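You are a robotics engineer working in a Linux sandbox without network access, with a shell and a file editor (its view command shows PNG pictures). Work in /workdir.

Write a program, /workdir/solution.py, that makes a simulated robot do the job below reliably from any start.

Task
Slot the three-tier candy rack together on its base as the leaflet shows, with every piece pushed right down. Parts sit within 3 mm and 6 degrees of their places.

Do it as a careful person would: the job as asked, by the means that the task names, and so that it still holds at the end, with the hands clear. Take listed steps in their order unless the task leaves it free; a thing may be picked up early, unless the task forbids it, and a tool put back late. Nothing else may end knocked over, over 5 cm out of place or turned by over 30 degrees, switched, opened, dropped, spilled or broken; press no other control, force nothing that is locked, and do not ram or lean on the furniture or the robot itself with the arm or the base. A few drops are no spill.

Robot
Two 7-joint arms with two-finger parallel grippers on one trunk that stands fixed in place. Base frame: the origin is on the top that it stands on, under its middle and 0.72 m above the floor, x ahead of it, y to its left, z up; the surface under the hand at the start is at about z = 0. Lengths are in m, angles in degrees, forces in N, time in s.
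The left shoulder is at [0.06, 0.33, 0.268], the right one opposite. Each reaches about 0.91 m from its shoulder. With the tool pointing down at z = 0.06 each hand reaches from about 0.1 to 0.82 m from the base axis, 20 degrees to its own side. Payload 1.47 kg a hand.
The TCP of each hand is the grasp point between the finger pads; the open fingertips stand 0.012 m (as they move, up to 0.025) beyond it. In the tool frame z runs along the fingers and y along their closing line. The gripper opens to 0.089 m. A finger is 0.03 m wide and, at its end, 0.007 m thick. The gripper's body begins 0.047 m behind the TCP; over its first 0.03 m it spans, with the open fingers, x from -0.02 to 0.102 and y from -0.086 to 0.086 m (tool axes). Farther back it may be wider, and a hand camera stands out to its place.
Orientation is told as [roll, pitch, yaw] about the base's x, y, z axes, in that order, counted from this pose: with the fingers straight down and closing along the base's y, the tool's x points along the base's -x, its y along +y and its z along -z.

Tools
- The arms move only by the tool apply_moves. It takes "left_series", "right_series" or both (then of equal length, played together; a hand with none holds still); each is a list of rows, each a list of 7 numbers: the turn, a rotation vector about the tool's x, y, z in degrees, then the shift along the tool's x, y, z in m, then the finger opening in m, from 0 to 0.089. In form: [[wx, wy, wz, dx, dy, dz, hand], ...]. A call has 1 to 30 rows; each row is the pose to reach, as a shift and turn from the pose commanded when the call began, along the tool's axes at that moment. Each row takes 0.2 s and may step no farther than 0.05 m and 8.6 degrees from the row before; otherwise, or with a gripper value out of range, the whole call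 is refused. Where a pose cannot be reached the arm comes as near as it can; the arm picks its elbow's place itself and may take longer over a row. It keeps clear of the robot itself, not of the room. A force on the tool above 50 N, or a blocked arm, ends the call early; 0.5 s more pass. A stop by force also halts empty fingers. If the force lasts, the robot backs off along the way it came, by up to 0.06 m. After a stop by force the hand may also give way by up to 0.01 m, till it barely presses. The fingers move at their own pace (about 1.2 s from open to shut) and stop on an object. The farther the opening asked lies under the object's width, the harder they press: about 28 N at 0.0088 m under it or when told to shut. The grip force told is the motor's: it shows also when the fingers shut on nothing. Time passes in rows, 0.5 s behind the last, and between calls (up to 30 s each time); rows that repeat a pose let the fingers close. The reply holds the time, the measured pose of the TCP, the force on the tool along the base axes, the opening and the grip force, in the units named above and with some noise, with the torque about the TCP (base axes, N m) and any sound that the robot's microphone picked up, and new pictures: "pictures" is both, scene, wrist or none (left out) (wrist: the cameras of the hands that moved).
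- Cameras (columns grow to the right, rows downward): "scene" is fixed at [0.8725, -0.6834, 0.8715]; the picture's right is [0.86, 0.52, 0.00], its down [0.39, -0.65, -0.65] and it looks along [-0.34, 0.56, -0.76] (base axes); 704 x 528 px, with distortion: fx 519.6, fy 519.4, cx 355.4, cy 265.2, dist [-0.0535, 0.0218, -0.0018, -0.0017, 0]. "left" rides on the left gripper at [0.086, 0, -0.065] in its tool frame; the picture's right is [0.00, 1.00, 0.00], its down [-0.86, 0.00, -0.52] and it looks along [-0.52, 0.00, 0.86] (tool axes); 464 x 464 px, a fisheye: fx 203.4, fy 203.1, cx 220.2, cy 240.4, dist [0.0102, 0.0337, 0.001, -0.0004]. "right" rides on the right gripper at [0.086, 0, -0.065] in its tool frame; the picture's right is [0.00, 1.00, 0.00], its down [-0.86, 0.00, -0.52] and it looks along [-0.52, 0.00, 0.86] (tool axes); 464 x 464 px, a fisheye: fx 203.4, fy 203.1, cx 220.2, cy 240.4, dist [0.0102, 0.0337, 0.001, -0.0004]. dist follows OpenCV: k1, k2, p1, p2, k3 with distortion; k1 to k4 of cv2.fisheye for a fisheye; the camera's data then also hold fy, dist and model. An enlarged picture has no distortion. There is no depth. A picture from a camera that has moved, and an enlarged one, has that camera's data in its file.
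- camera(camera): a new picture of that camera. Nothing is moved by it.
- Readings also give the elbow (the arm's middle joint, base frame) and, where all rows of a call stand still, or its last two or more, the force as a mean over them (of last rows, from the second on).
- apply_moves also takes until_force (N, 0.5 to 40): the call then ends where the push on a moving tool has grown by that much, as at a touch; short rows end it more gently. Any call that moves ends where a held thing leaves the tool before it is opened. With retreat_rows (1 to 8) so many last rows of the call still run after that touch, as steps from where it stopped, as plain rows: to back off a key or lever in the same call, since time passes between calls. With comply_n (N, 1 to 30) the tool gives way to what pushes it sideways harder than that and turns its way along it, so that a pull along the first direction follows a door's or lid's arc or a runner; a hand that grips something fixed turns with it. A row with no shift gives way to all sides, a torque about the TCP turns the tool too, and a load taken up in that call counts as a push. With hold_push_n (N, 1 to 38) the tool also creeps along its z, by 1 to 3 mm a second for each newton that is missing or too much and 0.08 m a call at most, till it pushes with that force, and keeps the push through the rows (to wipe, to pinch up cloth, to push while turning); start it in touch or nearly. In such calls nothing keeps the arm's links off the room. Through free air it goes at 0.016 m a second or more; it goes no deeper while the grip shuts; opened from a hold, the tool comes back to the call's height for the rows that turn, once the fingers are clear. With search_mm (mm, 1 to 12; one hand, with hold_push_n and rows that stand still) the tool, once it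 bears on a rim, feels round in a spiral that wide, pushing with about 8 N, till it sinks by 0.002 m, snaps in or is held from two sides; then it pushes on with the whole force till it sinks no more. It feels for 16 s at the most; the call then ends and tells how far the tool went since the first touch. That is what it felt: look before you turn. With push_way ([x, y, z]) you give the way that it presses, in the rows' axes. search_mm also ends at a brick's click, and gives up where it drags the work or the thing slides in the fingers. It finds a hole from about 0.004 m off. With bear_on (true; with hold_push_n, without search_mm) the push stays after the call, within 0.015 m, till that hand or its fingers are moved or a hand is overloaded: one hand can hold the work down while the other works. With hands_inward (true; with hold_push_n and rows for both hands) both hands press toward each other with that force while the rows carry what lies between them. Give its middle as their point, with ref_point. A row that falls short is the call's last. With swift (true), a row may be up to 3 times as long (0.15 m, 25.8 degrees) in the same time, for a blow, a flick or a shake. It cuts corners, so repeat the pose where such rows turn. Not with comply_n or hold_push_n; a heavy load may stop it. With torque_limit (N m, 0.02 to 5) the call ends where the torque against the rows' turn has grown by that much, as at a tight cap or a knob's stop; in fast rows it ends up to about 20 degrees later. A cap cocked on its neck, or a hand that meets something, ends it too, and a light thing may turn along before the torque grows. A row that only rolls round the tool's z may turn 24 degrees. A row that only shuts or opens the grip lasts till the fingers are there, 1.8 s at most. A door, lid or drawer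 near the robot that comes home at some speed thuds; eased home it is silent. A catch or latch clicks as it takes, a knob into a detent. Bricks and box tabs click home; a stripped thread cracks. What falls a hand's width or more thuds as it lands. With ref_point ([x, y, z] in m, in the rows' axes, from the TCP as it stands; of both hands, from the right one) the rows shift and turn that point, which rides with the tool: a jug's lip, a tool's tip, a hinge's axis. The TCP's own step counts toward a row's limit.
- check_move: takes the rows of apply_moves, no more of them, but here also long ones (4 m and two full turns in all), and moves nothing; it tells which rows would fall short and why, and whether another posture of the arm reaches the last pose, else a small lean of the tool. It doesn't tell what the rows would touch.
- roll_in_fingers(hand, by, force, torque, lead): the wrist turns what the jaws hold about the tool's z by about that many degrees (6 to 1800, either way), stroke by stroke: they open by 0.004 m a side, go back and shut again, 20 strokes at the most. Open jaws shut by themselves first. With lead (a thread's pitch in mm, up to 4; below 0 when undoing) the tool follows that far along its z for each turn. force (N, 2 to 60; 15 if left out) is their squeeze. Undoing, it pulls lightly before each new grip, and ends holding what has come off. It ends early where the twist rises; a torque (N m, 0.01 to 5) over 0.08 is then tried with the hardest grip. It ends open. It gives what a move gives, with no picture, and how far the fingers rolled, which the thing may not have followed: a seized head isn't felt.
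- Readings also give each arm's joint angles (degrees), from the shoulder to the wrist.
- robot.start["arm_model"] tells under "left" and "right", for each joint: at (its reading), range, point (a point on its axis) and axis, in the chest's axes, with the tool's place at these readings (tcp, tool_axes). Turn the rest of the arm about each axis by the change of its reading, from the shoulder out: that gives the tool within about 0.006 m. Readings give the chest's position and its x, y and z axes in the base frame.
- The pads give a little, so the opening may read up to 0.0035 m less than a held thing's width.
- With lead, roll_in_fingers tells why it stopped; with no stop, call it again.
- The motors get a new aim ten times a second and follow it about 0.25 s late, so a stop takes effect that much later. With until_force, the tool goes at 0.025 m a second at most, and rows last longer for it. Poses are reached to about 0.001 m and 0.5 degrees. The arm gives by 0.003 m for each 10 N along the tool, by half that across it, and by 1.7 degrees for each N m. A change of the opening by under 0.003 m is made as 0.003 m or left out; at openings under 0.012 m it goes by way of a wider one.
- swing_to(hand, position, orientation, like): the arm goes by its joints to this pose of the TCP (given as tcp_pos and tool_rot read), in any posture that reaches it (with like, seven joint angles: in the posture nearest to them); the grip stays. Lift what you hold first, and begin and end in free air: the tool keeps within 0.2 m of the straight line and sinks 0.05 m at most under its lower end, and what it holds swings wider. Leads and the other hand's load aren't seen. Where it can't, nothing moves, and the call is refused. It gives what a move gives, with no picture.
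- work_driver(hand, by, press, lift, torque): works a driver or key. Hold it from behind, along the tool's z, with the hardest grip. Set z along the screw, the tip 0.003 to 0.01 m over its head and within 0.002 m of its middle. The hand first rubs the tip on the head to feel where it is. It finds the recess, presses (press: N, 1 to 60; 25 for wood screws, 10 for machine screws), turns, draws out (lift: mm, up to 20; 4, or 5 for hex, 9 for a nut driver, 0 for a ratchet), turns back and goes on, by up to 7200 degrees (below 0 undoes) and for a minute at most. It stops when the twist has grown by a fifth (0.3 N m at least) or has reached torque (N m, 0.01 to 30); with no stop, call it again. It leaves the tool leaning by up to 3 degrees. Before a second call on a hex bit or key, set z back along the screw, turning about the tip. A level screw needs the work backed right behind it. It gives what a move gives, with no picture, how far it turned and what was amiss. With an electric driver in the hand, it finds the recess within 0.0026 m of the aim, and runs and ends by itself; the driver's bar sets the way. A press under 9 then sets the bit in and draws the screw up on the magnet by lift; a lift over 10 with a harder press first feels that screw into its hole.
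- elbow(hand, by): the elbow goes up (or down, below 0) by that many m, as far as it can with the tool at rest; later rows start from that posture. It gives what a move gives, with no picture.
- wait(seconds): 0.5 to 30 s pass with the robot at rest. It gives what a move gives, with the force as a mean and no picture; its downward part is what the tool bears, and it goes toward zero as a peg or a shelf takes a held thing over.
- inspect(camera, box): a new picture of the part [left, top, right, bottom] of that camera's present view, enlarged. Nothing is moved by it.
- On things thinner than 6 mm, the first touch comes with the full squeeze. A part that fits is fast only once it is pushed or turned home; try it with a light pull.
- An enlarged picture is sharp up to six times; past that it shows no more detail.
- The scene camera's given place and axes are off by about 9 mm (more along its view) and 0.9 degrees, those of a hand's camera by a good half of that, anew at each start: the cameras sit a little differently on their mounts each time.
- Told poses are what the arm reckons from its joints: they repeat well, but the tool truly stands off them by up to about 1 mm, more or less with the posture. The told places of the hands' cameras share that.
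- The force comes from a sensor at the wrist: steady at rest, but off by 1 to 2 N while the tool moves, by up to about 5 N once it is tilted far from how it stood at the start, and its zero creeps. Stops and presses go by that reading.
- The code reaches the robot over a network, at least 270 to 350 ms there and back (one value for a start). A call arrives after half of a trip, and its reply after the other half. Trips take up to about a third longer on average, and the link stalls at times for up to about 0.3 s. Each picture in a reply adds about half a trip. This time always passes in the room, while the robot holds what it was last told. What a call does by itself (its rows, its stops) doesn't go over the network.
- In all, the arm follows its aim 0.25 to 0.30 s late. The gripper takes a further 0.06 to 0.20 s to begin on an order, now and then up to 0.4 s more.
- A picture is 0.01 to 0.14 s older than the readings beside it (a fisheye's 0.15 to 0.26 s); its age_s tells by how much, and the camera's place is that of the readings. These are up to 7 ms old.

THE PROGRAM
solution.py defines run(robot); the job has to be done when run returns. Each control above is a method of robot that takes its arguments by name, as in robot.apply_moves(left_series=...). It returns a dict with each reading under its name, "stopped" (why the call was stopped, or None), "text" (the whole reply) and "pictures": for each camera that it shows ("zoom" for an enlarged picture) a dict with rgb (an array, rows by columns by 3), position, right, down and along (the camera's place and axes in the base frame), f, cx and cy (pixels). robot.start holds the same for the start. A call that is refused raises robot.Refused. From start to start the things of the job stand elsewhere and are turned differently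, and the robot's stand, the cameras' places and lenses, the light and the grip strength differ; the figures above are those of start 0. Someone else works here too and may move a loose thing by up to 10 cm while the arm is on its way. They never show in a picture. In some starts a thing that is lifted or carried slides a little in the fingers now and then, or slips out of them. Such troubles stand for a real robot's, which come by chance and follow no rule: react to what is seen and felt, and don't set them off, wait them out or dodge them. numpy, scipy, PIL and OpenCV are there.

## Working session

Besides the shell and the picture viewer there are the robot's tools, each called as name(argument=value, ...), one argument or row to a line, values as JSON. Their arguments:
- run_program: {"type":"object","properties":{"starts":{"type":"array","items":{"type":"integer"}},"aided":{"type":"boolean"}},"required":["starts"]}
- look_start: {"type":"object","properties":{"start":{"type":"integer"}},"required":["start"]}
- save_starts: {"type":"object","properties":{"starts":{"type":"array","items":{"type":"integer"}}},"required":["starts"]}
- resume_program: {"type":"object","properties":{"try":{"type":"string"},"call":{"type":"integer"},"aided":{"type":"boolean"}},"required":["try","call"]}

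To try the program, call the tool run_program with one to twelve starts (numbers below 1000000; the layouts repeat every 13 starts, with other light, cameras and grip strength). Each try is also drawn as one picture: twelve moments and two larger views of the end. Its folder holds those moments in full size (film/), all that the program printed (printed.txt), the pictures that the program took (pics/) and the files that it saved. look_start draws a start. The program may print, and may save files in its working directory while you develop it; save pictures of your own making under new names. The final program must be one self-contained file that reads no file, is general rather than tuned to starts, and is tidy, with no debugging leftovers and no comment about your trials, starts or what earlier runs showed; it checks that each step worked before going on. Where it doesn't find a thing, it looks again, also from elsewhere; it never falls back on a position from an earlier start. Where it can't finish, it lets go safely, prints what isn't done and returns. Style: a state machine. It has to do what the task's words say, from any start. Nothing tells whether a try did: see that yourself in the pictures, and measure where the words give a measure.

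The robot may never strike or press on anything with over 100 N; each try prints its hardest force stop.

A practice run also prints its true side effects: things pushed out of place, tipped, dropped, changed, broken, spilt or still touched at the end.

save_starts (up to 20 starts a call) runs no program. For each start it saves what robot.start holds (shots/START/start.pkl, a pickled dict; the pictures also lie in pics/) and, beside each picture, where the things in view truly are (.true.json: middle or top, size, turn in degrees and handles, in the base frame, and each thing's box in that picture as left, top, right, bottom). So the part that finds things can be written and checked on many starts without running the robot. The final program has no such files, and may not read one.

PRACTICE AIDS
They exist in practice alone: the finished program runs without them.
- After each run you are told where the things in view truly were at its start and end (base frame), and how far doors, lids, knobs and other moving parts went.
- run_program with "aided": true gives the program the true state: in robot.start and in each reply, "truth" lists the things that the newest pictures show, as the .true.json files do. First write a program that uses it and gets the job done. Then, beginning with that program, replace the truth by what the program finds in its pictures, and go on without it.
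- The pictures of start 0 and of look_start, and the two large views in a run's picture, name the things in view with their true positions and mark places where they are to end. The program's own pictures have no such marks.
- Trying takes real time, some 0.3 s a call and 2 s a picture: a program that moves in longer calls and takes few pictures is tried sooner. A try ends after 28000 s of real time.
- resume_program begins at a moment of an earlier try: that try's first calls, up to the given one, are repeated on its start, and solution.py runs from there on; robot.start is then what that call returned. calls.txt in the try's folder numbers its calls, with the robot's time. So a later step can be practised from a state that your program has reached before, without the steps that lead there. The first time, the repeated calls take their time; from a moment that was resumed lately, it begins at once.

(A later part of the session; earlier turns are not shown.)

```bash
cd /workdir/dev; cat p1_model.py
```

```text
"""Slot the three-tier candy rack together on its base.

Every piece is found with the wrist cameras by fitting its outline to the picture, gripped, measured
again in the hand over its place, lowered with a compliant, force-limited push and checked afterwards.

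Jig frame: origin in the middle of the base's top, x towards the rack's front, y to the left, z up.
"""
import collections
import contextlib
import functools
import itertools

import cv2
import numpy as np
from scipy.spatial import cKDTree
from scipy.spatial.transform import Rotation

MM = 1e-3
DEG = np.pi / 180
EX, EY, EZ = np.eye(3)


# ---------------------------------------------------------------- poses

def frame(position=(0, 0, 0), yaw=0.0, pitch=0.0, roll=0.0):
    """A 4 x 4 pose from a position and angles in degrees."""
    pose = np.eye(4)
    pose[:3, :3] = Rotation.from_euler("xyz", [roll, pitch, yaw], degrees=True).as_matrix()
    pose[:3, 3] = position
    return pose


def nudge(six):
    """A pose from a shift in mm and a rotation vector in degrees."""
    pose = np.eye(4)
    pose[:3, :3] = cv2.Rodrigues(np.asarray(six[3:6], float) * DEG)[0]
    pose[:3, 3] = np.asarray(six[:3]) * MM
    return pose


def as_nudge(pose):
    return np.r_[pose[:3, 3] / MM, Rotation.from_matrix(pose[:3, :3]).as_rotvec(degrees=True)]


def inverse(pose):
    back = np.eye(4)
    back[:3, :3] = pose[:3, :3].T
    back[:3, 3] = -pose[:3, :3].T @ pose[:3, 3]
    return back


def carry(pose, points):
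    return np.asarray(points) @ pose[:3, :3].T + pose[:3, 3]


def moved(pose, x=0.0, y=0.0, z=0.0):
    """The pose shifted along the axes of the frame that it is given in."""
    return frame((x, y, z)) @ pose


def at_height(pose, height):
    return moved(pose, z=height - pose[2, 3])


def heading(pose):
    return np.degrees(np.arctan2(pose[1, 0], pose[0, 0]))


def wrap(angle):
    return (angle + 180) % 360 - 180


def unit(vector):
    return np.asarray(vector, float) / np.linalg.norm(vector)


def pointing(position, z_axis, x_hint):
    """The pose with this z axis whose x axis comes nearest to the hint."""
    pose, y_axis = frame(position), unit(np.cross(z_axis, x_hint))
    pose[:3, :3] = np.transpose([np.cross(y_axis, unit(z_axis)), y_axis, unit(z_axis)])
    return pose


def between(a, b, part):
    """The pose that lies this part of the way from a to b, with the origin on the straight line."""
    return a @ nudge(part * as_nudge(inverse(a) @ b))


def advanced(pose, distance):
    """The pose shifted along its own z axis."""
    return moved(pose, *pose[:3, 2] * distance)


def spot(x, y, z, yaw=0.0):
    """A level pose from millimetres."""
    return frame(np.array([x, y, z]) * MM, yaw)


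POINTING_DOWN = frame(pitch=180)
HALF_TURN = frame(yaw=180)
CAMERA_MOUNT = frame((0.086, 0, -0.065), yaw=90, roll=-31.15)


def tool(position, yaw, pitch=0.0):
    """The pose of a tool that points down, in the angles that the robot tells."""
    return frame(position, yaw, pitch) @ POINTING_DOWN


# ---------------------------------------------------------------- solids: lists of (pose, boxes)

def boxes_of(*extents):
    """Boxes as lowest and highest corners, from their ranges in x, y and z in mm."""
    return np.sort(np.array(extents, float), axis=2).transpose(0, 2, 1) * MM


def corners_of(solids):
    picks = np.array(list(itertools.product((0, 1), repeat=3)))
    return np.vstack([carry(pose, boxes[:, picks, [0, 1, 2]].reshape(-1, 3)) for pose, boxes in solids])


def clearance(solids, others):
    """A lower bound of the distance between two lists of solids; negative where they overlap."""
    def unpack(group):
        return (np.vstack([carry(pose, boxes.mean(1)) for pose, boxes in group]),
                np.vstack([(boxes[:, 1] - boxes[:, 0])[:, :, None] / 2 * pose[:3, :3].T for pose, boxes in group]))

    if not others:
        return np.inf
    (middle_a, a), (middle_b, b) = unpack(solids), unpack(others)
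    a, b = np.broadcast_arrays(a[:, None], b[None])
    halves = np.concatenate([a, b], 2)
    axes = np.concatenate([halves, np.cross(a[:, :, :, None], b[:, :, None]).reshape(*a.shape[:2], 9, 3) + 1e-12], 2)
    axes /= np.linalg.norm(axes, axis=3, keepdims=True)
    apart = np.abs(np.einsum("abki,abi->abk", axes, middle_b[None] - middle_a[:, None]))
    return float((apart - np.abs(axes @ halves.swapaxes(2, 3)).sum(3)).max(2).min())


def distances(points, solids):
    """How far each point is from the nearest of the solids."""
    gaps = [np.abs(carry(inverse(pose), points) - boxes.mean(1)[:, None]) - np.diff(boxes, axis=1) / 2 for pose, boxes in solids]
    return np.linalg.norm(np.maximum(np.vstack(gaps), 0), axis=2).min(0)


def fingertip(gap):
    """How far the fingertips stand beyond the TCP at this opening."""
    return 0.0245 - 0.013 * ((gap - 0.017) / 0.072) ** 2


def hand_solids(pose, gap):
    """The camera (first), the gripper's body, the wrist and the fingers."""
    half, tip = gap / 2 / MM, fingertip(gap) / MM
    extents = [((74, 110), (-14, 14), (-101, -66)), ((36, 80), (-6, 6), (-128, -92)),
               ((-23, 29), (-51, 51), (-85, -47)), ((-33, 36), (-51, 51), (-160, -85)),
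               ((-56, -33), (-17, 17), (-122, -81)), ((-40, 40), (-40, 40), (-295, -160))]
    for x, inner, outer, back, front in ((16, half, half + 7.7, tip - 41, tip), (8.5, half, half + 14, tip - 41, tip - 8),
                                         (14, half, half + 18, -50, tip - 41), (6.5, half, half + 33, -60, tip - 49),
                                         (6.5, half, 54 + 0.76 * half, -90, tip - 61)):
        extents += [((-x, x), (sign * inner, sign * outer), (back, front)) for sign in (1, -1)]
    return [(pose, boxes_of(*extents))]


# ---------------------------------------------------------------- shapes (mm)

class Shape:
    """Points along the visible edges of a thing, and boxes that fill it; `flips` leave it looking much the same."""

    def __init__(self, name, *flips):
        self.name, self.flips = name, [np.eye(4), *flips]
        self.rows, self.lines, self.extents, self.slanted = [], [], [], []
        self.printed = np.zeros((0, 3))

    def edge(self, start, end, normal_a, normal_b, dark_side=(0, 0, 0), spacing=3.0):
        """A straight edge between two faces with these normals."""
        start, end = np.array(start, float), np.array(end, float)
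        length = np.linalg.norm(end - start)
        margin = min(1.5, 0.3 * length)
        count = int(round((length - 2 * margin) / spacing)) + 1
        way = (end - start) / length
        self.lines.append((length * MM, start * MM, end * MM))
        for s in np.linspace(margin, length - margin, count) if count > 1 else [length / 2]:
            self.rows.append([(start + s * way) * MM, way, unit(normal_a), unit(normal_b), dark_side])

    def box(self, x, y, z):
        self.extents.append((x, y, z))

    def rim(self, middle, length, width, slot=False):
        """The edges of a level rectangle: the top of a block, or the mouth of a dark slot."""
        for out, along, a, b in ((EX, EY, length, width), (-EX, EY, length, width),
                                 (EY, EX, width, length), (-EY, EX, width, length)):
            self.edge(middle + (out * a - along * b) / 2, middle + (out * a + along * b) / 2, EZ,
                      -out if slot else out, -out * slot, 1.5 if slot else 4.0)

    def block(self, x, y, z):
        self.rim(np.array([np.mean(x), np.mean(y), max(z)]), np.ptp(x), np.ptp(y))
        self.box(x, y, z)

    def plate(self, outline, thickness, spacing=3.0):
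        """An upright board from its outline in x and z, counter-clockwise; None skips a stretch."""
        corners = [None if c is None else np.array([c[0], 0.0, c[1]]) for c in outline]
        half = EY * thickness / 2
        for before, a, b in zip(corners[-1:] + corners, corners, corners[1:] + corners[:1]):
            if a is None or b is None:
                continue
            out = np.cross(EY, unit(b - a))
            if before is not None and np.cross(EY, a - before) @ (b - a) < 0:
                self.edge(a - half, a + half, np.cross(EY, a - before), out, spacing=0.8)
            for sign in (1, -1):
                self.edge(a + sign * half, b + sign * half, sign * EY, out, spacing=spacing)

    def tab(self, x, width, thickness, root, tip, chamfer=(2.0, 3.8)):
        """A tongue with a chamfered end."""
        up = EZ * np.sign(tip - root)
        neck = tip - chamfer[1] * up[2]
        for out, along, a, b in ((EX, EY, width, thickness), (-EX, EY, width, thickness),
                                 (EY, EX, thickness, width), (-EY, EX, thickness, width)):
            slope = out * chamfer[1] + up * chamfer[0]
            low = np.array([x, 0, neck]) + out * a / 2
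            high = np.array([x, 0, tip]) + out * (a / 2 - chamfer[0])
            self.edge(low - along * b / 2, low + along * b / 2, out, slope, spacing=2.0)
            self.edge(high - along * (b / 2 - chamfer[0]), high + along * (b / 2 - chamfer[0]), up, slope, spacing=2.0)
        for sx, sy in itertools.product((1, -1), repeat=2):
            corner = np.array([x + sx * width / 2, sy * thickness / 2, 0])
            self.edge(corner + EZ * root, corner + EZ * neck, sx * EX, sy * EY, spacing=2.0)
        self.box((x - width / 2, x + width / 2), (-thickness / 2, thickness / 2), (root, neck))

    def done(self):
        self.points, self.ways, self.normal_a, self.normal_b, self.dark = np.array(self.rows, float).transpose(1, 0, 2)
        self.rounded = np.sum(self.normal_a * self.normal_b, 1) > 0.95
        self.lines = sorted(self.lines, key=lambda line: -line[0])
        self.lines = [line for line in self.lines[:12] if line[0] > 0.15 * self.lines[0][0]]
        self.middle = (self.points.min(0) + self.points.max(0)) / 2
        self.radius = np.linalg.norm(self.points - self.middle, axis=1).max()
        self.parts = [(np.eye(4), boxes_of(*self.extents))] + self.slanted
        return self

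    def at(self, pose):
        """The solids of this shape at a pose."""
        return [(pose @ part, boxes) for part, boxes in self.parts]


TABLE_Z = -29.0
BOARD_Z = -15.0
BOARD_X = 165.0
SIDE_Y = 100.0
FEET_X = (-50.0, 65.0)
FOOT_DEPTH = 14.0
TIER_X = (62.0, 0.0, -62.0)
TIER_Z = (50.0, 75.0, 100.0)
TAB_HEIGHT = 24.0
SHELF_THICKNESS = 9.0
NOTCH_X = (93.0, 31.0, -31.0, -93.0)
NOTCH_Z = (12.4, 37.4, 62.4, 87.4)
NOTCH_DEPTH = 12.0
LIP_HEIGHT = 75.0
HEADER_HEIGHT = 112.0
LANE_Y = 33.3
DIVIDER_TAB = 8.0
HOLDER_Y = (208.0, 254.0, 300.0, 346.0, 392.0)
LEAFLET_THICKNESS = 3.0


def jig_shape():
    """The board with its comb, rails, divider holder and fences, on the table."""
    shape = Shape("jig")
    shape.block((-BOARD_X, BOARD_X), (-440, 440), (TABLE_Z, BOARD_Z))
    shape.block((-156, -104), (185, 415), (BOARD_Z, -5))
    for y in HOLDER_Y:
        shape.rim(np.array([-130, y, -5]), 24.6, 6.6, slot=True)
    for sign in (1, -1):
        shape.block((-147, 147), (-300 + 21 * sign, -300 + 39 * sign), (BOARD_Z, 17))
        shape.block((-78, 150), (300 + 69 * sign, 300 + 81 * sign), (BOARD_Z, -5))
        shape.block((111 * sign, 119 * sign), (-85, 85), (BOARD_Z, -4))
        shape.block((-65, 65), (126 * sign, 134 * sign), (BOARD_Z, -4))
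    shape.box((-900, 900), (-900, 900), (TABLE_Z - 500, TABLE_Z))
    return shape.done()


def base_shape(outline):
    shape = Shape("base")
    (shape.block if outline else shape.box)((-110, 110), (-125, 125), (BOARD_Z, 0))
    for x, y in itertools.product(FEET_X, (-SIDE_Y, SIDE_Y)):
        shape.rim(np.array([x, y, 0]), 30.6, 9.6, slot=True)
    return shape.done()


def shelf_shape(name, lanes):
    shape = Shape(name)
    shape.block((-120, 120), (-27.5, 27.5), (-SHELF_THICKNESS, 0))
    for sign in (1, -1):
        shape.rim(EX * sign * (SIDE_Y + 0.2), 10, 30.6, slot=True)
    for x in lanes:
        shape.rim(EX * x, 6.6, 24.6, slot=True)
    return shape.done()


def side_shape():
    shape = Shape("side")
    outline = [(108, 0), (108, 24.6), (98.3, 24.6), (96.3, 21.1), (96.3, NOTCH_Z[0]), (89.7, NOTCH_Z[0])]
    for x, z, notch in zip(TIER_X, TIER_Z, NOTCH_Z[1:]):
        outline += [(x + 27.7, z - 3.5), (x + 25.7, z), (x + 15, z), None, (x - 15, z), (x - 25.7, z),
                    (x - 27.7, z - 3.5), (x - 27.7, notch), (x - 34.3, notch)]
        shape.box((x - 27.7, x + 27.7), (-4.5, 4.5), (0, z - 1))
        shape.box((x - 34.3, x - 27.7), (-4.5, 4.5), (0, notch))
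        shape.tab(x, 30, 9, z, z + TAB_HEIGHT)
    outline += [(-96.3, 108.5), (-98.3, 112), (-108, 112), (-108, 0)]
    for x in FEET_X:
        outline += [(x - 15, 0), None, (x + 15, 0)]
        shape.tab(x, 30, 9, 0, -FOOT_DEPTH - 0.3)
    shape.plate(outline, 9)
    shape.box((96.3, 108), (-4.5, 4.5), (0, 23))
    shape.box((89.7, 96.3), (-4.5, 4.5), (0, NOTCH_Z[0]))
    shape.box((-108, -96.3), (-4.5, 4.5), (0, 111))
    return shape.done()


def rounded_top(half_length, height, radius):
    arc = [(half_length - radius + radius * np.cos(a), height - radius + radius * np.sin(a))
           for a in np.linspace(0, np.pi / 2, 7)]
    return arc + [(-x, z) for x, z in arc[::-1]]


def panel_shape(name, height):
    shape = Shape(name, frame(height * MM * EZ, roll=180))
    outline = [(120, 0)] + rounded_top(120, height - 0.1, 8.8) + [(-120, 0)]
    for x in (-SIDE_Y, SIDE_Y):
        outline += [(x - 7, 0), (x - 5, 2.3), (x - 5, NOTCH_DEPTH), (x + 5, NOTCH_DEPTH), (x + 5, 2.3), (x + 7, 0)]
    shape.plate(outline, 5.7)
    shape.box((-120, 120), (-2.9, 2.9), (NOTCH_DEPTH, height - 7))
    shape.box((-113, 113), (-2.9, 2.9), (NOTCH_DEPTH, height))
    shape.box((-94, 94), (-2.9, 2.9), (0, NOTCH_DEPTH))
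    return shape.done()


def divider_shape():
    shape = Shape("divider", frame(26.3 * MM * EZ, roll=180))
    shape.plate([(26, 0.3)] + rounded_top(26, 26, 8) + [(-26, 0.3), (-12, 0.3), None, (12, 0.3)], 5.7, spacing=1.5)
    shape.tab(0, 24, 5.7, 0, -DIVIDER_TAB, (1.5, 2.3))
    shape.box((-26, 26), (-2.9, 2.9), (0.3, 20))
    shape.box((-20, 20), (-2.9, 2.9), (0.3, 26))
    return shape.done()


def leaflet_shape():
    """The leaflet's card stand, from the middle of its printed face: a foot slopes back from its lower edge."""
    shape = Shape("leaflet", HALF_TURN, POINTING_DOWN, HALF_TURN @ POINTING_DOWN)
    shape.plate([(210, -152.5), (210, 152.5), (-210, 152.5), (-210, -152.5)], LEAFLET_THICKNESS, spacing=8)
    shape.box((-210, 210), (-LEAFLET_THICKNESS / 2, LEAFLET_THICKNESS / 2), (-152.5, 152.5))
    shape.printed = np.array([*itertools.product(range(-204, 205, 8), [-LEAFLET_THICKNESS / 2], range(-144, 145, 8))]) * MM
    fold, foot = -152.5 * EZ, frame(-152.5 * MM * EZ, roll=29.7)
    back, normal = foot[:3, 1], foot[:3, 2]
    shape.slanted.append((foot, boxes_of(((-209, 209), (3, 192), (-1, 1)))))
    shape.edge(fold + 193 * back - 210 * EX, fold + 193 * back + 210 * EX, normal, -normal, spacing=8)
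    for side in (1, -1):
        shape.edge(fold + side * 210 * EX, fold + side * 210 * EX + 193 * back, normal, -normal, spacing=8)
        shape.edge(fold + side * 126 * EX + 234 * EZ, fold + side * 126 * EX + 184 * back, EX, -EX, spacing=8)
        for z in range(-130, 80, 20):
            shape.box((side * 125, side * 127), (0, np.interp(z, (-143, -61, 72), (0, 150, 0))), (z - 10, z + 10))
    return shape.done()


JIG = jig_shape()
BASE = base_shape(outline=True)
BASE_SLOTS = base_shape(outline=False)
SIDE = side_shape()
SHELF = shelf_shape("two-slot shelf", (-LANE_Y, LANE_Y))
TOP_SHELF = shelf_shape("one-slot shelf", (0,))
LIP = panel_shape("lip", LIP_HEIGHT)
HEADER = panel_shape("header", HEADER_HEIGHT)
DIVIDER = divider_shape()
LEAFLET = leaflet_shape()
```

```bash
cd /workdir/dev; sed -n 1,400p p5_job.py
```

```text
# ---------------------------------------------------------------- the job

RACK_HEIGHT, PARK_HEIGHT = 0.2, 0.33
LOOK_BACK, ENTRY_BACK = 0.07, 0.15
SETBACKS_ALLOWED = 8
SLIDE_LENGTHS = (0.015, 0.03, 0.06, 0.09)
SQUARE_ON = [*itertools.product((0, 0.04, -0.04, 0.08, -0.08, 0.12, -0.12), ((0, 0), (30, 0), (-30, 0)))]
ALSO_ASKANCE = [*itertools.product((0, -0.04), ((0, 0), (30, 0), (-30, 0), (75, -30), (-75, 30)))]
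DIVIDER_ZONES = np.array([(-0.01, 0.07, 0.03), (-0.13, 0.3, 0.03)])
LEAFLET_LOOKOUTS = ((-0.14, 0.02, 0.37), (-0.12, 0.12, 0.5), (0.1, 0.05, 0.5), (0.1, 0.05, 0.37),
                    (-0.3, 0.12, 0.5), (-0.3, 0.02, 0.37))


class Job:
    """The state machine: each state does one step, checks it and returns the state to go on with.

    A step that fails raises Trouble; `recover` then goes on from what the hands feel.
    """

    def __init__(self, robot):
        self.robot = robot
        self.arms = [Arm(robot, hand) for hand in ("right", "left")]
        self.scene = View(robot.start["pictures"]["scene"])
        self.views = [arm.view(robot.start["pictures"][arm.hand]) for arm in self.arms] + [self.scene]
        self.pieces = kit()
        self.leaflet = Piece("leaflet", Kind([], leaflet_grips(), 0, reversible=False), LEAFLET, None)
        self.leaflet.lost = self.leaflet.loose = True
        self.leaflet_home = self.piece = self.arm = self.grip = self.way = None
        self.direct, self.drift, self.memory = False, np.eye(4), []
        self.setbacks = collections.Counter()

    def run(self):
        state = self.survey
        while state is not None:
            try:
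                state = state()
            except (Trouble, self.robot.Refused) as trouble:
                print(f"{self.piece.name if self.piece else 'Looking round'}: {trouble}")
                self.setbacks[self.piece] += 1
                if self.setbacks[self.piece] > SETBACKS_ALLOWED + 2:
                    state = None if state == self.finish else self.finish
                elif self.piece:
                    state = self.recover
        missing = [piece.name for piece in self.pieces if not piece.done]
        missing += ["putting the leaflet back"] * self.leaflet_astray()
        print("Not done: " + ", ".join(missing) if missing else "The rack is assembled.")

    # ------------------------------------------------------------ what is where

    def things(self):
        """All known things but the one at hand, as (shape, pose)."""
        return [(JIG, np.eye(4)), (BASE, np.eye(4))] + [(p.shape, p.pose) for p in self.pieces + [self.leaflet]
                                                        if p is not self.piece and not p.lost]

    def solids(self, margin=0.0):
        """The solids of those things, the leaflet's with a margin round them."""
        return [(part, boxes + np.array([[-margin], [margin]]) * (shape is LEAFLET))
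                for shape, pose in self.things() for part, boxes in shape.at(pose)]

    def rack(self):
        """The base and the pieces that are set into it, as (shape, pose)."""
        return [(BASE, np.eye(4))] + [(p.shape, p.pose) for p in self.pieces if p.done and p is not self.piece]

    def leaflet_astray(self):
        if self.leaflet_home is None:
            return False
        change = as_nudge(inverse(self.leaflet_home) @ self.leaflet.pose)
        return bool(np.linalg.norm(change[:3]) > 30 or np.linalg.norm(change[3:]) > 12)

    def other(self, arm):
        return self.arms[arm is self.arms[0]]

    def nearest_arm(self, point):
        return min(self.arms, key=lambda arm: np.linalg.norm(arm.chain.shoulder - point))

    # ------------------------------------------------------------ getting about

    def travel(self, arm, pose):
        """Leave the present place, go up until well above everything near the way, and swing over to above a pose."""
        if arm.exit is not None:
            arm.move((arm.exit, 0.025))
            arm.exit = None
        points = carry(self.leaflet.pose, LEAFLET.points) if self.leaflet.pose is not None else np.zeros((0, 3))
        near = cKDTree(np.linspace(arm.aim[:2, 3], pose[:2, 3], 20)).query(points[:, :2])[0] < 0.2
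        floor = 0.06 + points[near, 2].max(initial=0.25 if self.leaflet.lost else RACK_HEIGHT)
        start, end = (arm.within_reach(moved(p, z=max(0.0, floor - corners_of(arm.solids(p))[:, 2].min())))
                      for p in (arm.aim, pose))
        if start[2, 3] > arm.aim[2, 3] + 0.003:
            arm.move((start, 0.045))
        arm.swing(end)

    def park(self, arm):
        if not arm.parked:
            self.travel(arm, at_height(arm.chain.rest @ tool((0.38, 0, 0), 180), PARK_HEIGHT))
            arm.parked = True

    def work_with(self, arm):
        """Make this the working arm, with the other one out of its way."""
        self.park(self.other(arm))
        self.arm = arm

    def stand_off(self, distance):
        """The tool's pose this far before the planned grip."""
        return moved(self.piece.pose @ self.grip.pose, *-distance * self.piece.pose[:3, :3] @ self.way)

    def come_in(self):
        """Bring the open hand to where its way to the piece begins, and look from there."""
        arm, entry = self.arm, self.arm.within_reach(self.stand_off(ENTRY_BACK))
        self.travel(arm, entry)
        return arm.move((entry, 0.04), opening=self.grip.opening, look=True)

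    # ------------------------------------------------------------ planning

    def plan(self):
        """Choose the grip, the way in and the way round that are free and strain the joints least; returns the arm, if any.

        The leaflet is heavy, and is taken as nearly over its middle as can be.
        """
        piece, options = self.piece, []
        obstacles, by_hand_over = self.solids(margin=0.008), (None,) * (piece is not self.leaflet)

        @functools.cache
        def entering(grip, k):
            start = advanced(piece.pose @ grip.pose, -0.0025 * grip.flush)
            way = piece.pose[:3, :3] @ grip.ways[k]
            poses = [moved(start, *-back * way) for back in (0, 0.02, 0.04, LOOK_BACK, 0.11, ENTRY_BACK)]
            poses += [moved(poses[-1], z=up) for up in (0.04, 0.08, 0.12)]
            worst = 0.0
            for step, pose in enumerate(poses):
                if worst < np.inf:
                    around = obstacles + piece.solids() * (step > 3)
                    worst = max(worst, tightness(clearance(hand_solids(pose, grip.opening), around)))
            return worst, poses[5], poses[3], piece.pose @ grip.pose

        def hardship(arm, grip, k, goal):
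            cost, entry, *path = entering(grip, k)
            if cost < np.inf and goal is not None:
                end = goal @ grip.pose
                high = moved(end, z=0.1)
                path += [between(path[1], high, 0.5), high, end]
                cost += self.placing(grip, goal)
            if cost < np.inf:
                entry = arm.within_reach(entry)
                hands = [solid for part in (0, 0.33, 0.67) for solid in hand_solids(between(entry, path[0], part), grip.opening)]
                cost += arm.chain.strain(path, obstacles) + arm.chain.strain([entry]) / 100 + tightness(clearance(hands, obstacles)) / 100
            if cost < np.inf and goal is None:
                cost += min(piece.kind.partners(grip).values(), default=10 if grip.flush else np.inf)
            return cost

        for arm, grip in itertools.product(self.arms, piece.kind.grips):
            start = piece.pose @ grip.pose
            cost = (grip.cost + 3 * piece.spurned[grip] + 3 * (1 + start[2, 2])
                    + 14 * np.linalg.norm((start[:3, 3] - arm.chain.shoulder)[:2])
                    + 150 * np.linalg.norm((start[:3, 3] - piece.middle())[:2]) * (piece is self.leaflet)
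                    + 0.5 * (arm is not self.arm) + 0.3 * (grip is not self.grip))
            for k, goal in itertools.product(range(len(grip.ways)), piece.goals() * grip.final + by_hand_over):
                turn = 630 if goal is None else np.linalg.norm(as_nudge(inverse(piece.pose) @ goal)[3:])
                if start[2, 2] < 0.1:
                    options.append((cost + k + turn / 90, arm, grip, k, goal))
        best = (np.inf,)
        for cost, *option in sorted(options, key=lambda option: option[0]):
            if cost < best[0]:
                best = min(best, (cost + hardship(*option), *option), key=lambda option: option[0])
        if best[0] == np.inf:
            return None
        _, arm, self.grip, k, goal = best
        self.way, self.direct = self.grip.ways[k], goal is not None
        piece.goal = goal if self.direct else piece.goal
        return arm

    def placing(self, grip, goal):
        """The cost of setting the piece into the rack with this grip, best with the camera before the rack."""
        end = goal @ grip.pose
        gap = clearance(hand_solids(end, min(grip.opening, grip.width + 0.012)), self.solids(margin=0.008))
        return tightness(gap) + (end[0, 0] < -0.5)

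    def meetings(self, giver):
        """Ways to pass the piece to the other hand, as (cost, its grip, the goal, the piece's pose)."""
        piece, taker = self.piece, self.other(giver)
        across = unit(taker.chain.shoulder - giver.chain.shoulder)
        ahead = frame(yaw=giver.chain.ahead)[:3, 0]
        middle = (giver.chain.shoulder + taker.chain.shoulder) / 2 + 0.32 * ahead + 0.1 * EZ
        for grip, nearness in piece.kind.partners(giver.grip).items():
            cost, k = min((self.placing(grip, goal) + taker.chain.strain([moved(goal @ grip.pose, z=z) for z in (0.1, 0)]), k)
                          for k, goal in enumerate(piece.goals()))
            giving, taking = inverse(giver.hold), grip.pose
            own = pointing((giving + taking)[:3, 3] / 2, (giving - taking)[:3, 2], (giving + taking)[:3, 2] + 0.01 * EY)
            for lean in (0, 30, -30, 60) if cost < np.inf else ():
                pose = pointing(middle, across, np.sin(lean * DEG) * ahead - np.cos(lean * DEG) * EZ) @ inverse(own)
                strain = giver.chain.strain([pose @ giving, advanced(pose @ giving, -0.1)])
                strain += taker.chain.strain([advanced(pose @ taking, -ENTRY_BACK), pose @ taking])
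                yield cost + strain + nearness + 3 * piece.spurned[grip] + abs(lean) / 30, grip, piece.goals()[k], pose

    def slides(self, obstacles):
        """Ways in which the piece is free to slide, as (course, length, twist); a divider may turn square to the jig."""
        piece, middle = self.piece, self.piece.middle()
        touch, askew = min(0.0, clearance(piece.solids(), obstacles)) - 0.0015, heading(piece.pose) % 90
        twists = (0, -askew, 90 - askew) if piece.shape is DIVIDER else (0,)
        for course, turn, length, twist in itertools.product((0, askew), range(0, 360, 90), SLIDE_LENGTHS, twists):
            shift = length * frame(yaw=course + turn)[:3, 0]
            track = (frame(middle + part * shift + 0.002 * EZ, part * twist) @ frame(-middle) @ piece.pose for part in STATIONS + 0.08)
            if (not (course and twist) and (middle + shift)[0] <= max(middle[0], 0.13)
                    and all(clearance(piece.shape.at(pose), obstacles) > touch - 0.002 * bool(twist) for pose in track)):
                yield course + turn, length, twist

    def pokes(self):
        """Ways to slide a fallen piece with shut fingers, on top of it or from behind, as (cost, arm, first pose, last pose)."""
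        piece, obstacles = self.piece, self.solids(margin=0.008)
        corners, middle = corners_of(piece.solids()), piece.middle()
        low = max(corners[:, 2].min() + 0.0025, (corners[:, 2].min() + middle[2]) / 2)
        for course, length, twist in self.slides(obstacles) if piece.loose and piece is not self.leaflet else ():
            axes, options = frame(middle, course), []
            behind = carry(inverse(axes), corners)[:, 0].min() - 0.006
            for pushing, yaw, tilt in itertools.product((0, 1)[:1 + (not twist)], range(0, 360, 90), (0, 22, -22, 45, -45)):
                first = advanced(axes @ tool((pushing * (behind - (0.008 if yaw % 180 else 0.016)), 0, 0), yaw, tilt), -fingertip(0))
                first = moved(first, z=(low if pushing else middle[2]) - corners_of(hand_solids(first, 0))[:, 2].min())
                path = [axes @ frame((part * (length + 0.01 * pushing), 0, 0), part * twist) @ inverse(axes) @ first
                        for part in np.linspace(0, 1, 5)]
                path = [advanced(first, -0.1), advanced(first, -0.05), *path, advanced(path[-1], -0.05)]
                if (clearance(hand_solids(moved(first, z=0.012 * (not pushing)), 0), piece.solids()) > 0
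                        and all(clearance(hand_solids(pose, 0), obstacles) > 0.5 * MM for pose in path)):
                    options += [(arm.chain.strain(path, obstacles) + abs(tilt) / 20 + abs(twist) / 60 - 10 * length, arm, first, path[-2])
                                for arm in self.arms]
            yield from sorted((option for option in options if option[0] < np.inf), key=lambda option: option[0])[:1]

    # ------------------------------------------------------------ seeing

    def overlook(self, points):
        """An enlarged picture of these points from the scene camera, in a list that is empty if it is of no use."""
        if self.scene is None:
            return []
        view = enlarge(self.robot, "scene", self.scene, points)
        view.hiders = [solid for arm in self.arms for solid in hand_solids(arm.pose, arm.gap)]
        return [view]

    def close_up(self, arm, centre, radius):
        """An enlarged picture round a point from the camera of a hand that has just had a look."""
        across = arm.sight.pose[:3, :2].T
        close = enlarge(self.robot, arm.hand, arm.sight, centre + radius * np.vstack([across, -across]), widest=0.65)
        close.hiders += hand_solids(self.other(arm).pose, self.other(arm).gap)
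        return close

    def look_from(self, arm, eye, target, stances):
        """Have a hand look at a point from a place; tells whether it could."""
        pose = arm.lookout(np.array(eye), target, stances)
        if pose is not None:
            with contextlib.suppress(Trouble):
                self.travel(arm, pose)
                return arm.move(opening=0.012, look=True) is not None
        return False

    def look_at(self, centre, radius, eyes, count):
        """So many enlarged pictures round a point, from the first of these places that the nearer hand can reach."""
        self.work_with(self.nearest_arm(centre))
        views = (self.close_up(self.arm, centre, radius) for eye in eyes if self.look_from(self.arm, eye, centre, SQUARE_ON))
        return list(itertools.islice(views, count))

    def look_round(self, centre, radius, count=5):
        bearing = self.nearest_arm(centre).chain.bearing(centre)
        eyes = [centre * [1, 1, 0] + carry(frame(yaw=bearing + turn), (out, 0, 0.37))
                for turn, out in ((180, 0.2), (100, 0.17), (260, 0.17), (0, 0.06), (180, 0.06))]
        return self.look_at(centre, radius, eyes, count)

    def watch(self):
        """Have the idle hand look at the piece's place from its own side of the rack, as nearly face on as it can."""
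        idle, goal = self.other(self.arm), self.piece.goal
        own, busy = (arm.chain.bearing(np.zeros(3)) + 180 for arm in (idle, self.arm))
        eyes = [carry(frame(yaw=own + np.sign(wrap(own - busy)) * turn), (0.36, 0, 0.38)) for turn in range(-15, 76, 15)]
        for eye in sorted(eyes, key=lambda eye: -abs(eye @ goal[:3, 1])):
            if idle.sight is None:
                self.look_from(idle, eye, goal[:3, 3] + 0.05 * EZ, ALSO_ASKANCE)

    def side_views(self, pose):
        """Enlarged pictures of the piece at this pose, with the rack below it, from the scene camera and the idle hand."""
        idle, centre = self.other(self.arm), carry(pose, self.piece.shape.middle) - 0.03 * EZ
        views = self.overlook(centre + 0.16 * np.vstack([np.eye(3), -np.eye(3)]))
        return views + ([self.close_up(idle, centre, 0.15)] if idle.sight else [])

    def placed(self, views, in_the_way=()):
        """Those views that show the rack clearly, with their cameras' poses corrected by it."""
        clear = []
        for view in views:
            seen = [Sighting(view, shape, lambda x, pose=pose: inverse(view.pose @ nudge(x)) @ pose, [*self.solids(), *in_the_way])
                    for shape, pose in self.rack()]
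            start = best_of(seen, grid(np.zeros(6), {3: (0.6, 0.06), 4: (0.6, 0.06)}), 1.5)
            x, _ = fit(seen, start, (1.5, 1.5, 1.5, 0.3, 0.3, 0.2), (3, 2, 1.5, 1.5), np.zeros(6))
            self.last_placed = (view.data["f"], x, support(seen, x))
            if support(seen, x) > 0.5:
                view.pose = view.pose @ nudge(x)
                clear.append(view)
        return clear

    def match(self, views, pose, spread, **options):
        return Match(views, self.piece.shape, pose, spread, self.solids(), **options)

    def convincing(self, found):
        if found.shape in (SHELF, TOP_SHELF) and abs(found.pose[2, 2]) > 0.7:
            rival = Match([s.view for s in found.sightings], TOP_SHELF if found.shape is SHELF else SHELF, found.pose,
                          STANDING, self.solids())
            return found.support > 0.6 and found.slots > max(0.5, rival.slots)
        return found.support > 0.4

    def recognise(self, view, spread):
        """Measure the piece in a new view, with the earlier ones if it is loose; tells whether it is there."""
        piece = self.piece
        if piece.loose:
            self.views = self.views[-4:] + [self.close_up(self.arm, piece.middle(), piece.shape.radius + 0.015)]
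            by_all = self.match(self.views, piece.pose, LOOSE, reaches=WIDE_REACHES)
            found = self.match(self.views[-1:], by_all.pose, (1, 1, 1, 1, 1, 1), reaches=WIDE_REACHES)
            there = by_all.support > 0.3 and found.support > 0.4
        else:
            found = self.match([view], piece.pose, spread)
            there, found.pose = self.convincing(found), frame(found.pose[:3, 3], heading(found.pose))
        if there:
            piece.pose = found.pose
        return there

    def identify(self, view):
        """Pick the piece out where it should be, or else in the place of another one of its kind."""
        piece = self.piece
        if self.recognise(view, STANDING):
            return True
        for twin in self.pieces:
            if twin.kind is piece.kind and twin is not piece and not (twin.done or twin.loose or piece.loose):
                piece.pose, twin.pose = twin.pose, piece.pose
                if self.recognise(view, STANDING):
                    return True
                piece.pose, twin.pose = twin.pose, piece.pose
        return False

    def discover(self, views, shape, centre, radius, guesses):
        """The best match of a shape with the edges that the known things don't explain, in each of its flips."""
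        if len(views) < 3:
            return []
        self.placed(views)
        for view in views:
            things = self.things()
            for earlier in self.memory if shape is DIVIDER else ():
                if np.abs(as_nudge(inverse(earlier.told) @ view.told)).max() < 4:
                    view.compare(earlier, [solid for pose in self.piece.kind.stock for solid in shape.at(pose)])
                    things = [thing for thing in things if thing[0] in (shape, JIG)]
            view.ignore(things, self.solids())
        best = best_match(views, shape, centre, radius, self.solids(), guesses)
        matches = [Match(views, shape, best.pose @ flip, LOOSE, self.solids()) for flip in shape.flips if best]
        return matches * any(found.evidence > (0.25 if shape is DIVIDER else 0.15) for found in matches)

    def follow_board(self):
        """Go on from the board's new place if the scene camera shows that it has been moved; tells whether it has."""
        places = []
        for view in self.overlook(JIG.points * 1.25):
            for guess in [np.eye(4)] + scan(view, JIG, np.eye(4), 0.12, range(-25, 26), count=3, cell=3 * MM):
                solids = [(guess @ part, boxes) for part, boxes in self.solids()]
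                seen = [Sighting(view, shape, lambda x, pose=pose: inverse(view.pose) @ guess @ nudge(x) @ pose, solids)
                        for shape, pose in self.things() if shape is not LEAFLET]
                x, _ = fit(seen, np.zeros(6), (5, 5, 0, 0, 0, 1), (3, 2, 1.5))
                places.append((support(seen, x) + 0.15 * (not places), guess @ nudge(x)))
        quality, jig = max(places, key=lambda place: place[0], default=(0, np.eye(4)))
        if quality < 0.6 or np.abs(as_nudge(jig) * [1, 1, 1, 4, 4, 4]).max() < 4:
            return False
        for arm in self.arms:
            arm.rebase(jig)
        self.scene.pose, self.views, self.memory = inverse(jig) @ self.scene.pose, [], []
        if self.leaflet_home is not None:
            self.leaflet.pose, self.leaflet_home = inverse(jig) @ self.leaflet.pose, inverse(jig) @ self.leaflet_home
        return True

    def measure(self, wrist):
        """Measure how the piece sits in the fingers (`slip`) and how the arm is off against the rack (`drift`)."""
        arm, shape, others = self.arm, self.piece.shape, self.solids()
        grip, pose = inverse(arm.grip.pose), wrist.tool @ arm.hold
        rack = [Sighting(wrist, part, lambda x, place=place: inverse(wrist.tool @ nudge(x[6:]) @ arm.mount) @ place,
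                         others + shape.at(pose))
                for part, place in self.rack()]
        held = [Sighting(wrist, shape, lambda x: inverse(arm.mount) @ nudge(x[:6]) @ grip, others)]
        held += [Sighting(view, shape, lambda x, view=view: inverse(view.pose) @ wrist.tool @ nudge(x[6:]) @ nudge(x[:6]) @ grip, others)
                 for view in self.placed(self.side_views(pose), shape.at(pose))]
        arm_spread, slip_spread = (1, 1, 1, 0.2, 0.2, 0.2), (3, 1, 5, 0.5, 3, 0.5)
        kept, _ = fit(rack, np.r_[arm.slip, np.zeros(6)], (0,) * 6 + arm_spread)
        if support(rack, kept) < 0.5 and self.follow_board():
            raise Trouble("the board has been moved")
        downward = np.r_[-wrist.tool[2, :3] * [1, 0, 1], np.zeros(9)]
        sunk = best_of(held, kept + np.arange(-4, 16, 0.5)[:, None] * downward, 1.5)
        anyhow = best_of(held, grid(kept, {0: (9, 1.5), 2: (10.5, 1.5), 4: (10, 1)}), 2.0)
        results = []
        for x, doubt in ((kept, 0.0), (sunk, 0.01), (anyhow, 0.08)):
            x = best_of(held, grid(x, {1: (2, 0.4), 5: (1, 0.33)}), 1.0)
            x = best_of(held, grid(x, {0: (1.5, 0.5), 2: (1.5, 0.5), 4: (1, 0.33)}), 1.0)
            x, _ = fit(rack + held, x, slip_spread + arm_spread, (3, 2, 1.5, 1.5), np.r_[arm.slip * [1, 0, 1, 0, 1, 0], [0] * 6])
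            results.append((support(held, x) - doubt, x))
        quality, x = max(results, key=lambda result: result[0])
        arm.slip, self.drift = x[:6], wrist.tool @ nudge(x[6:]) @ inverse(wrist.tool)
        return quality

    def measure_sag(self, view):
        """Measure how the piece sits in the working hand; held by its very edge, it may have swung far."""
        arm, held = self.arm, view.tool @ self.arm.hold
        pads = advanced(view.tool, fingertip(arm.gap) - 0.003)
        poses = np.array([pads @ nudge(x) @ inverse(pads) @ held for x in grid(np.zeros(6), {3: (20, 2), 4: (60, 2)})])
```

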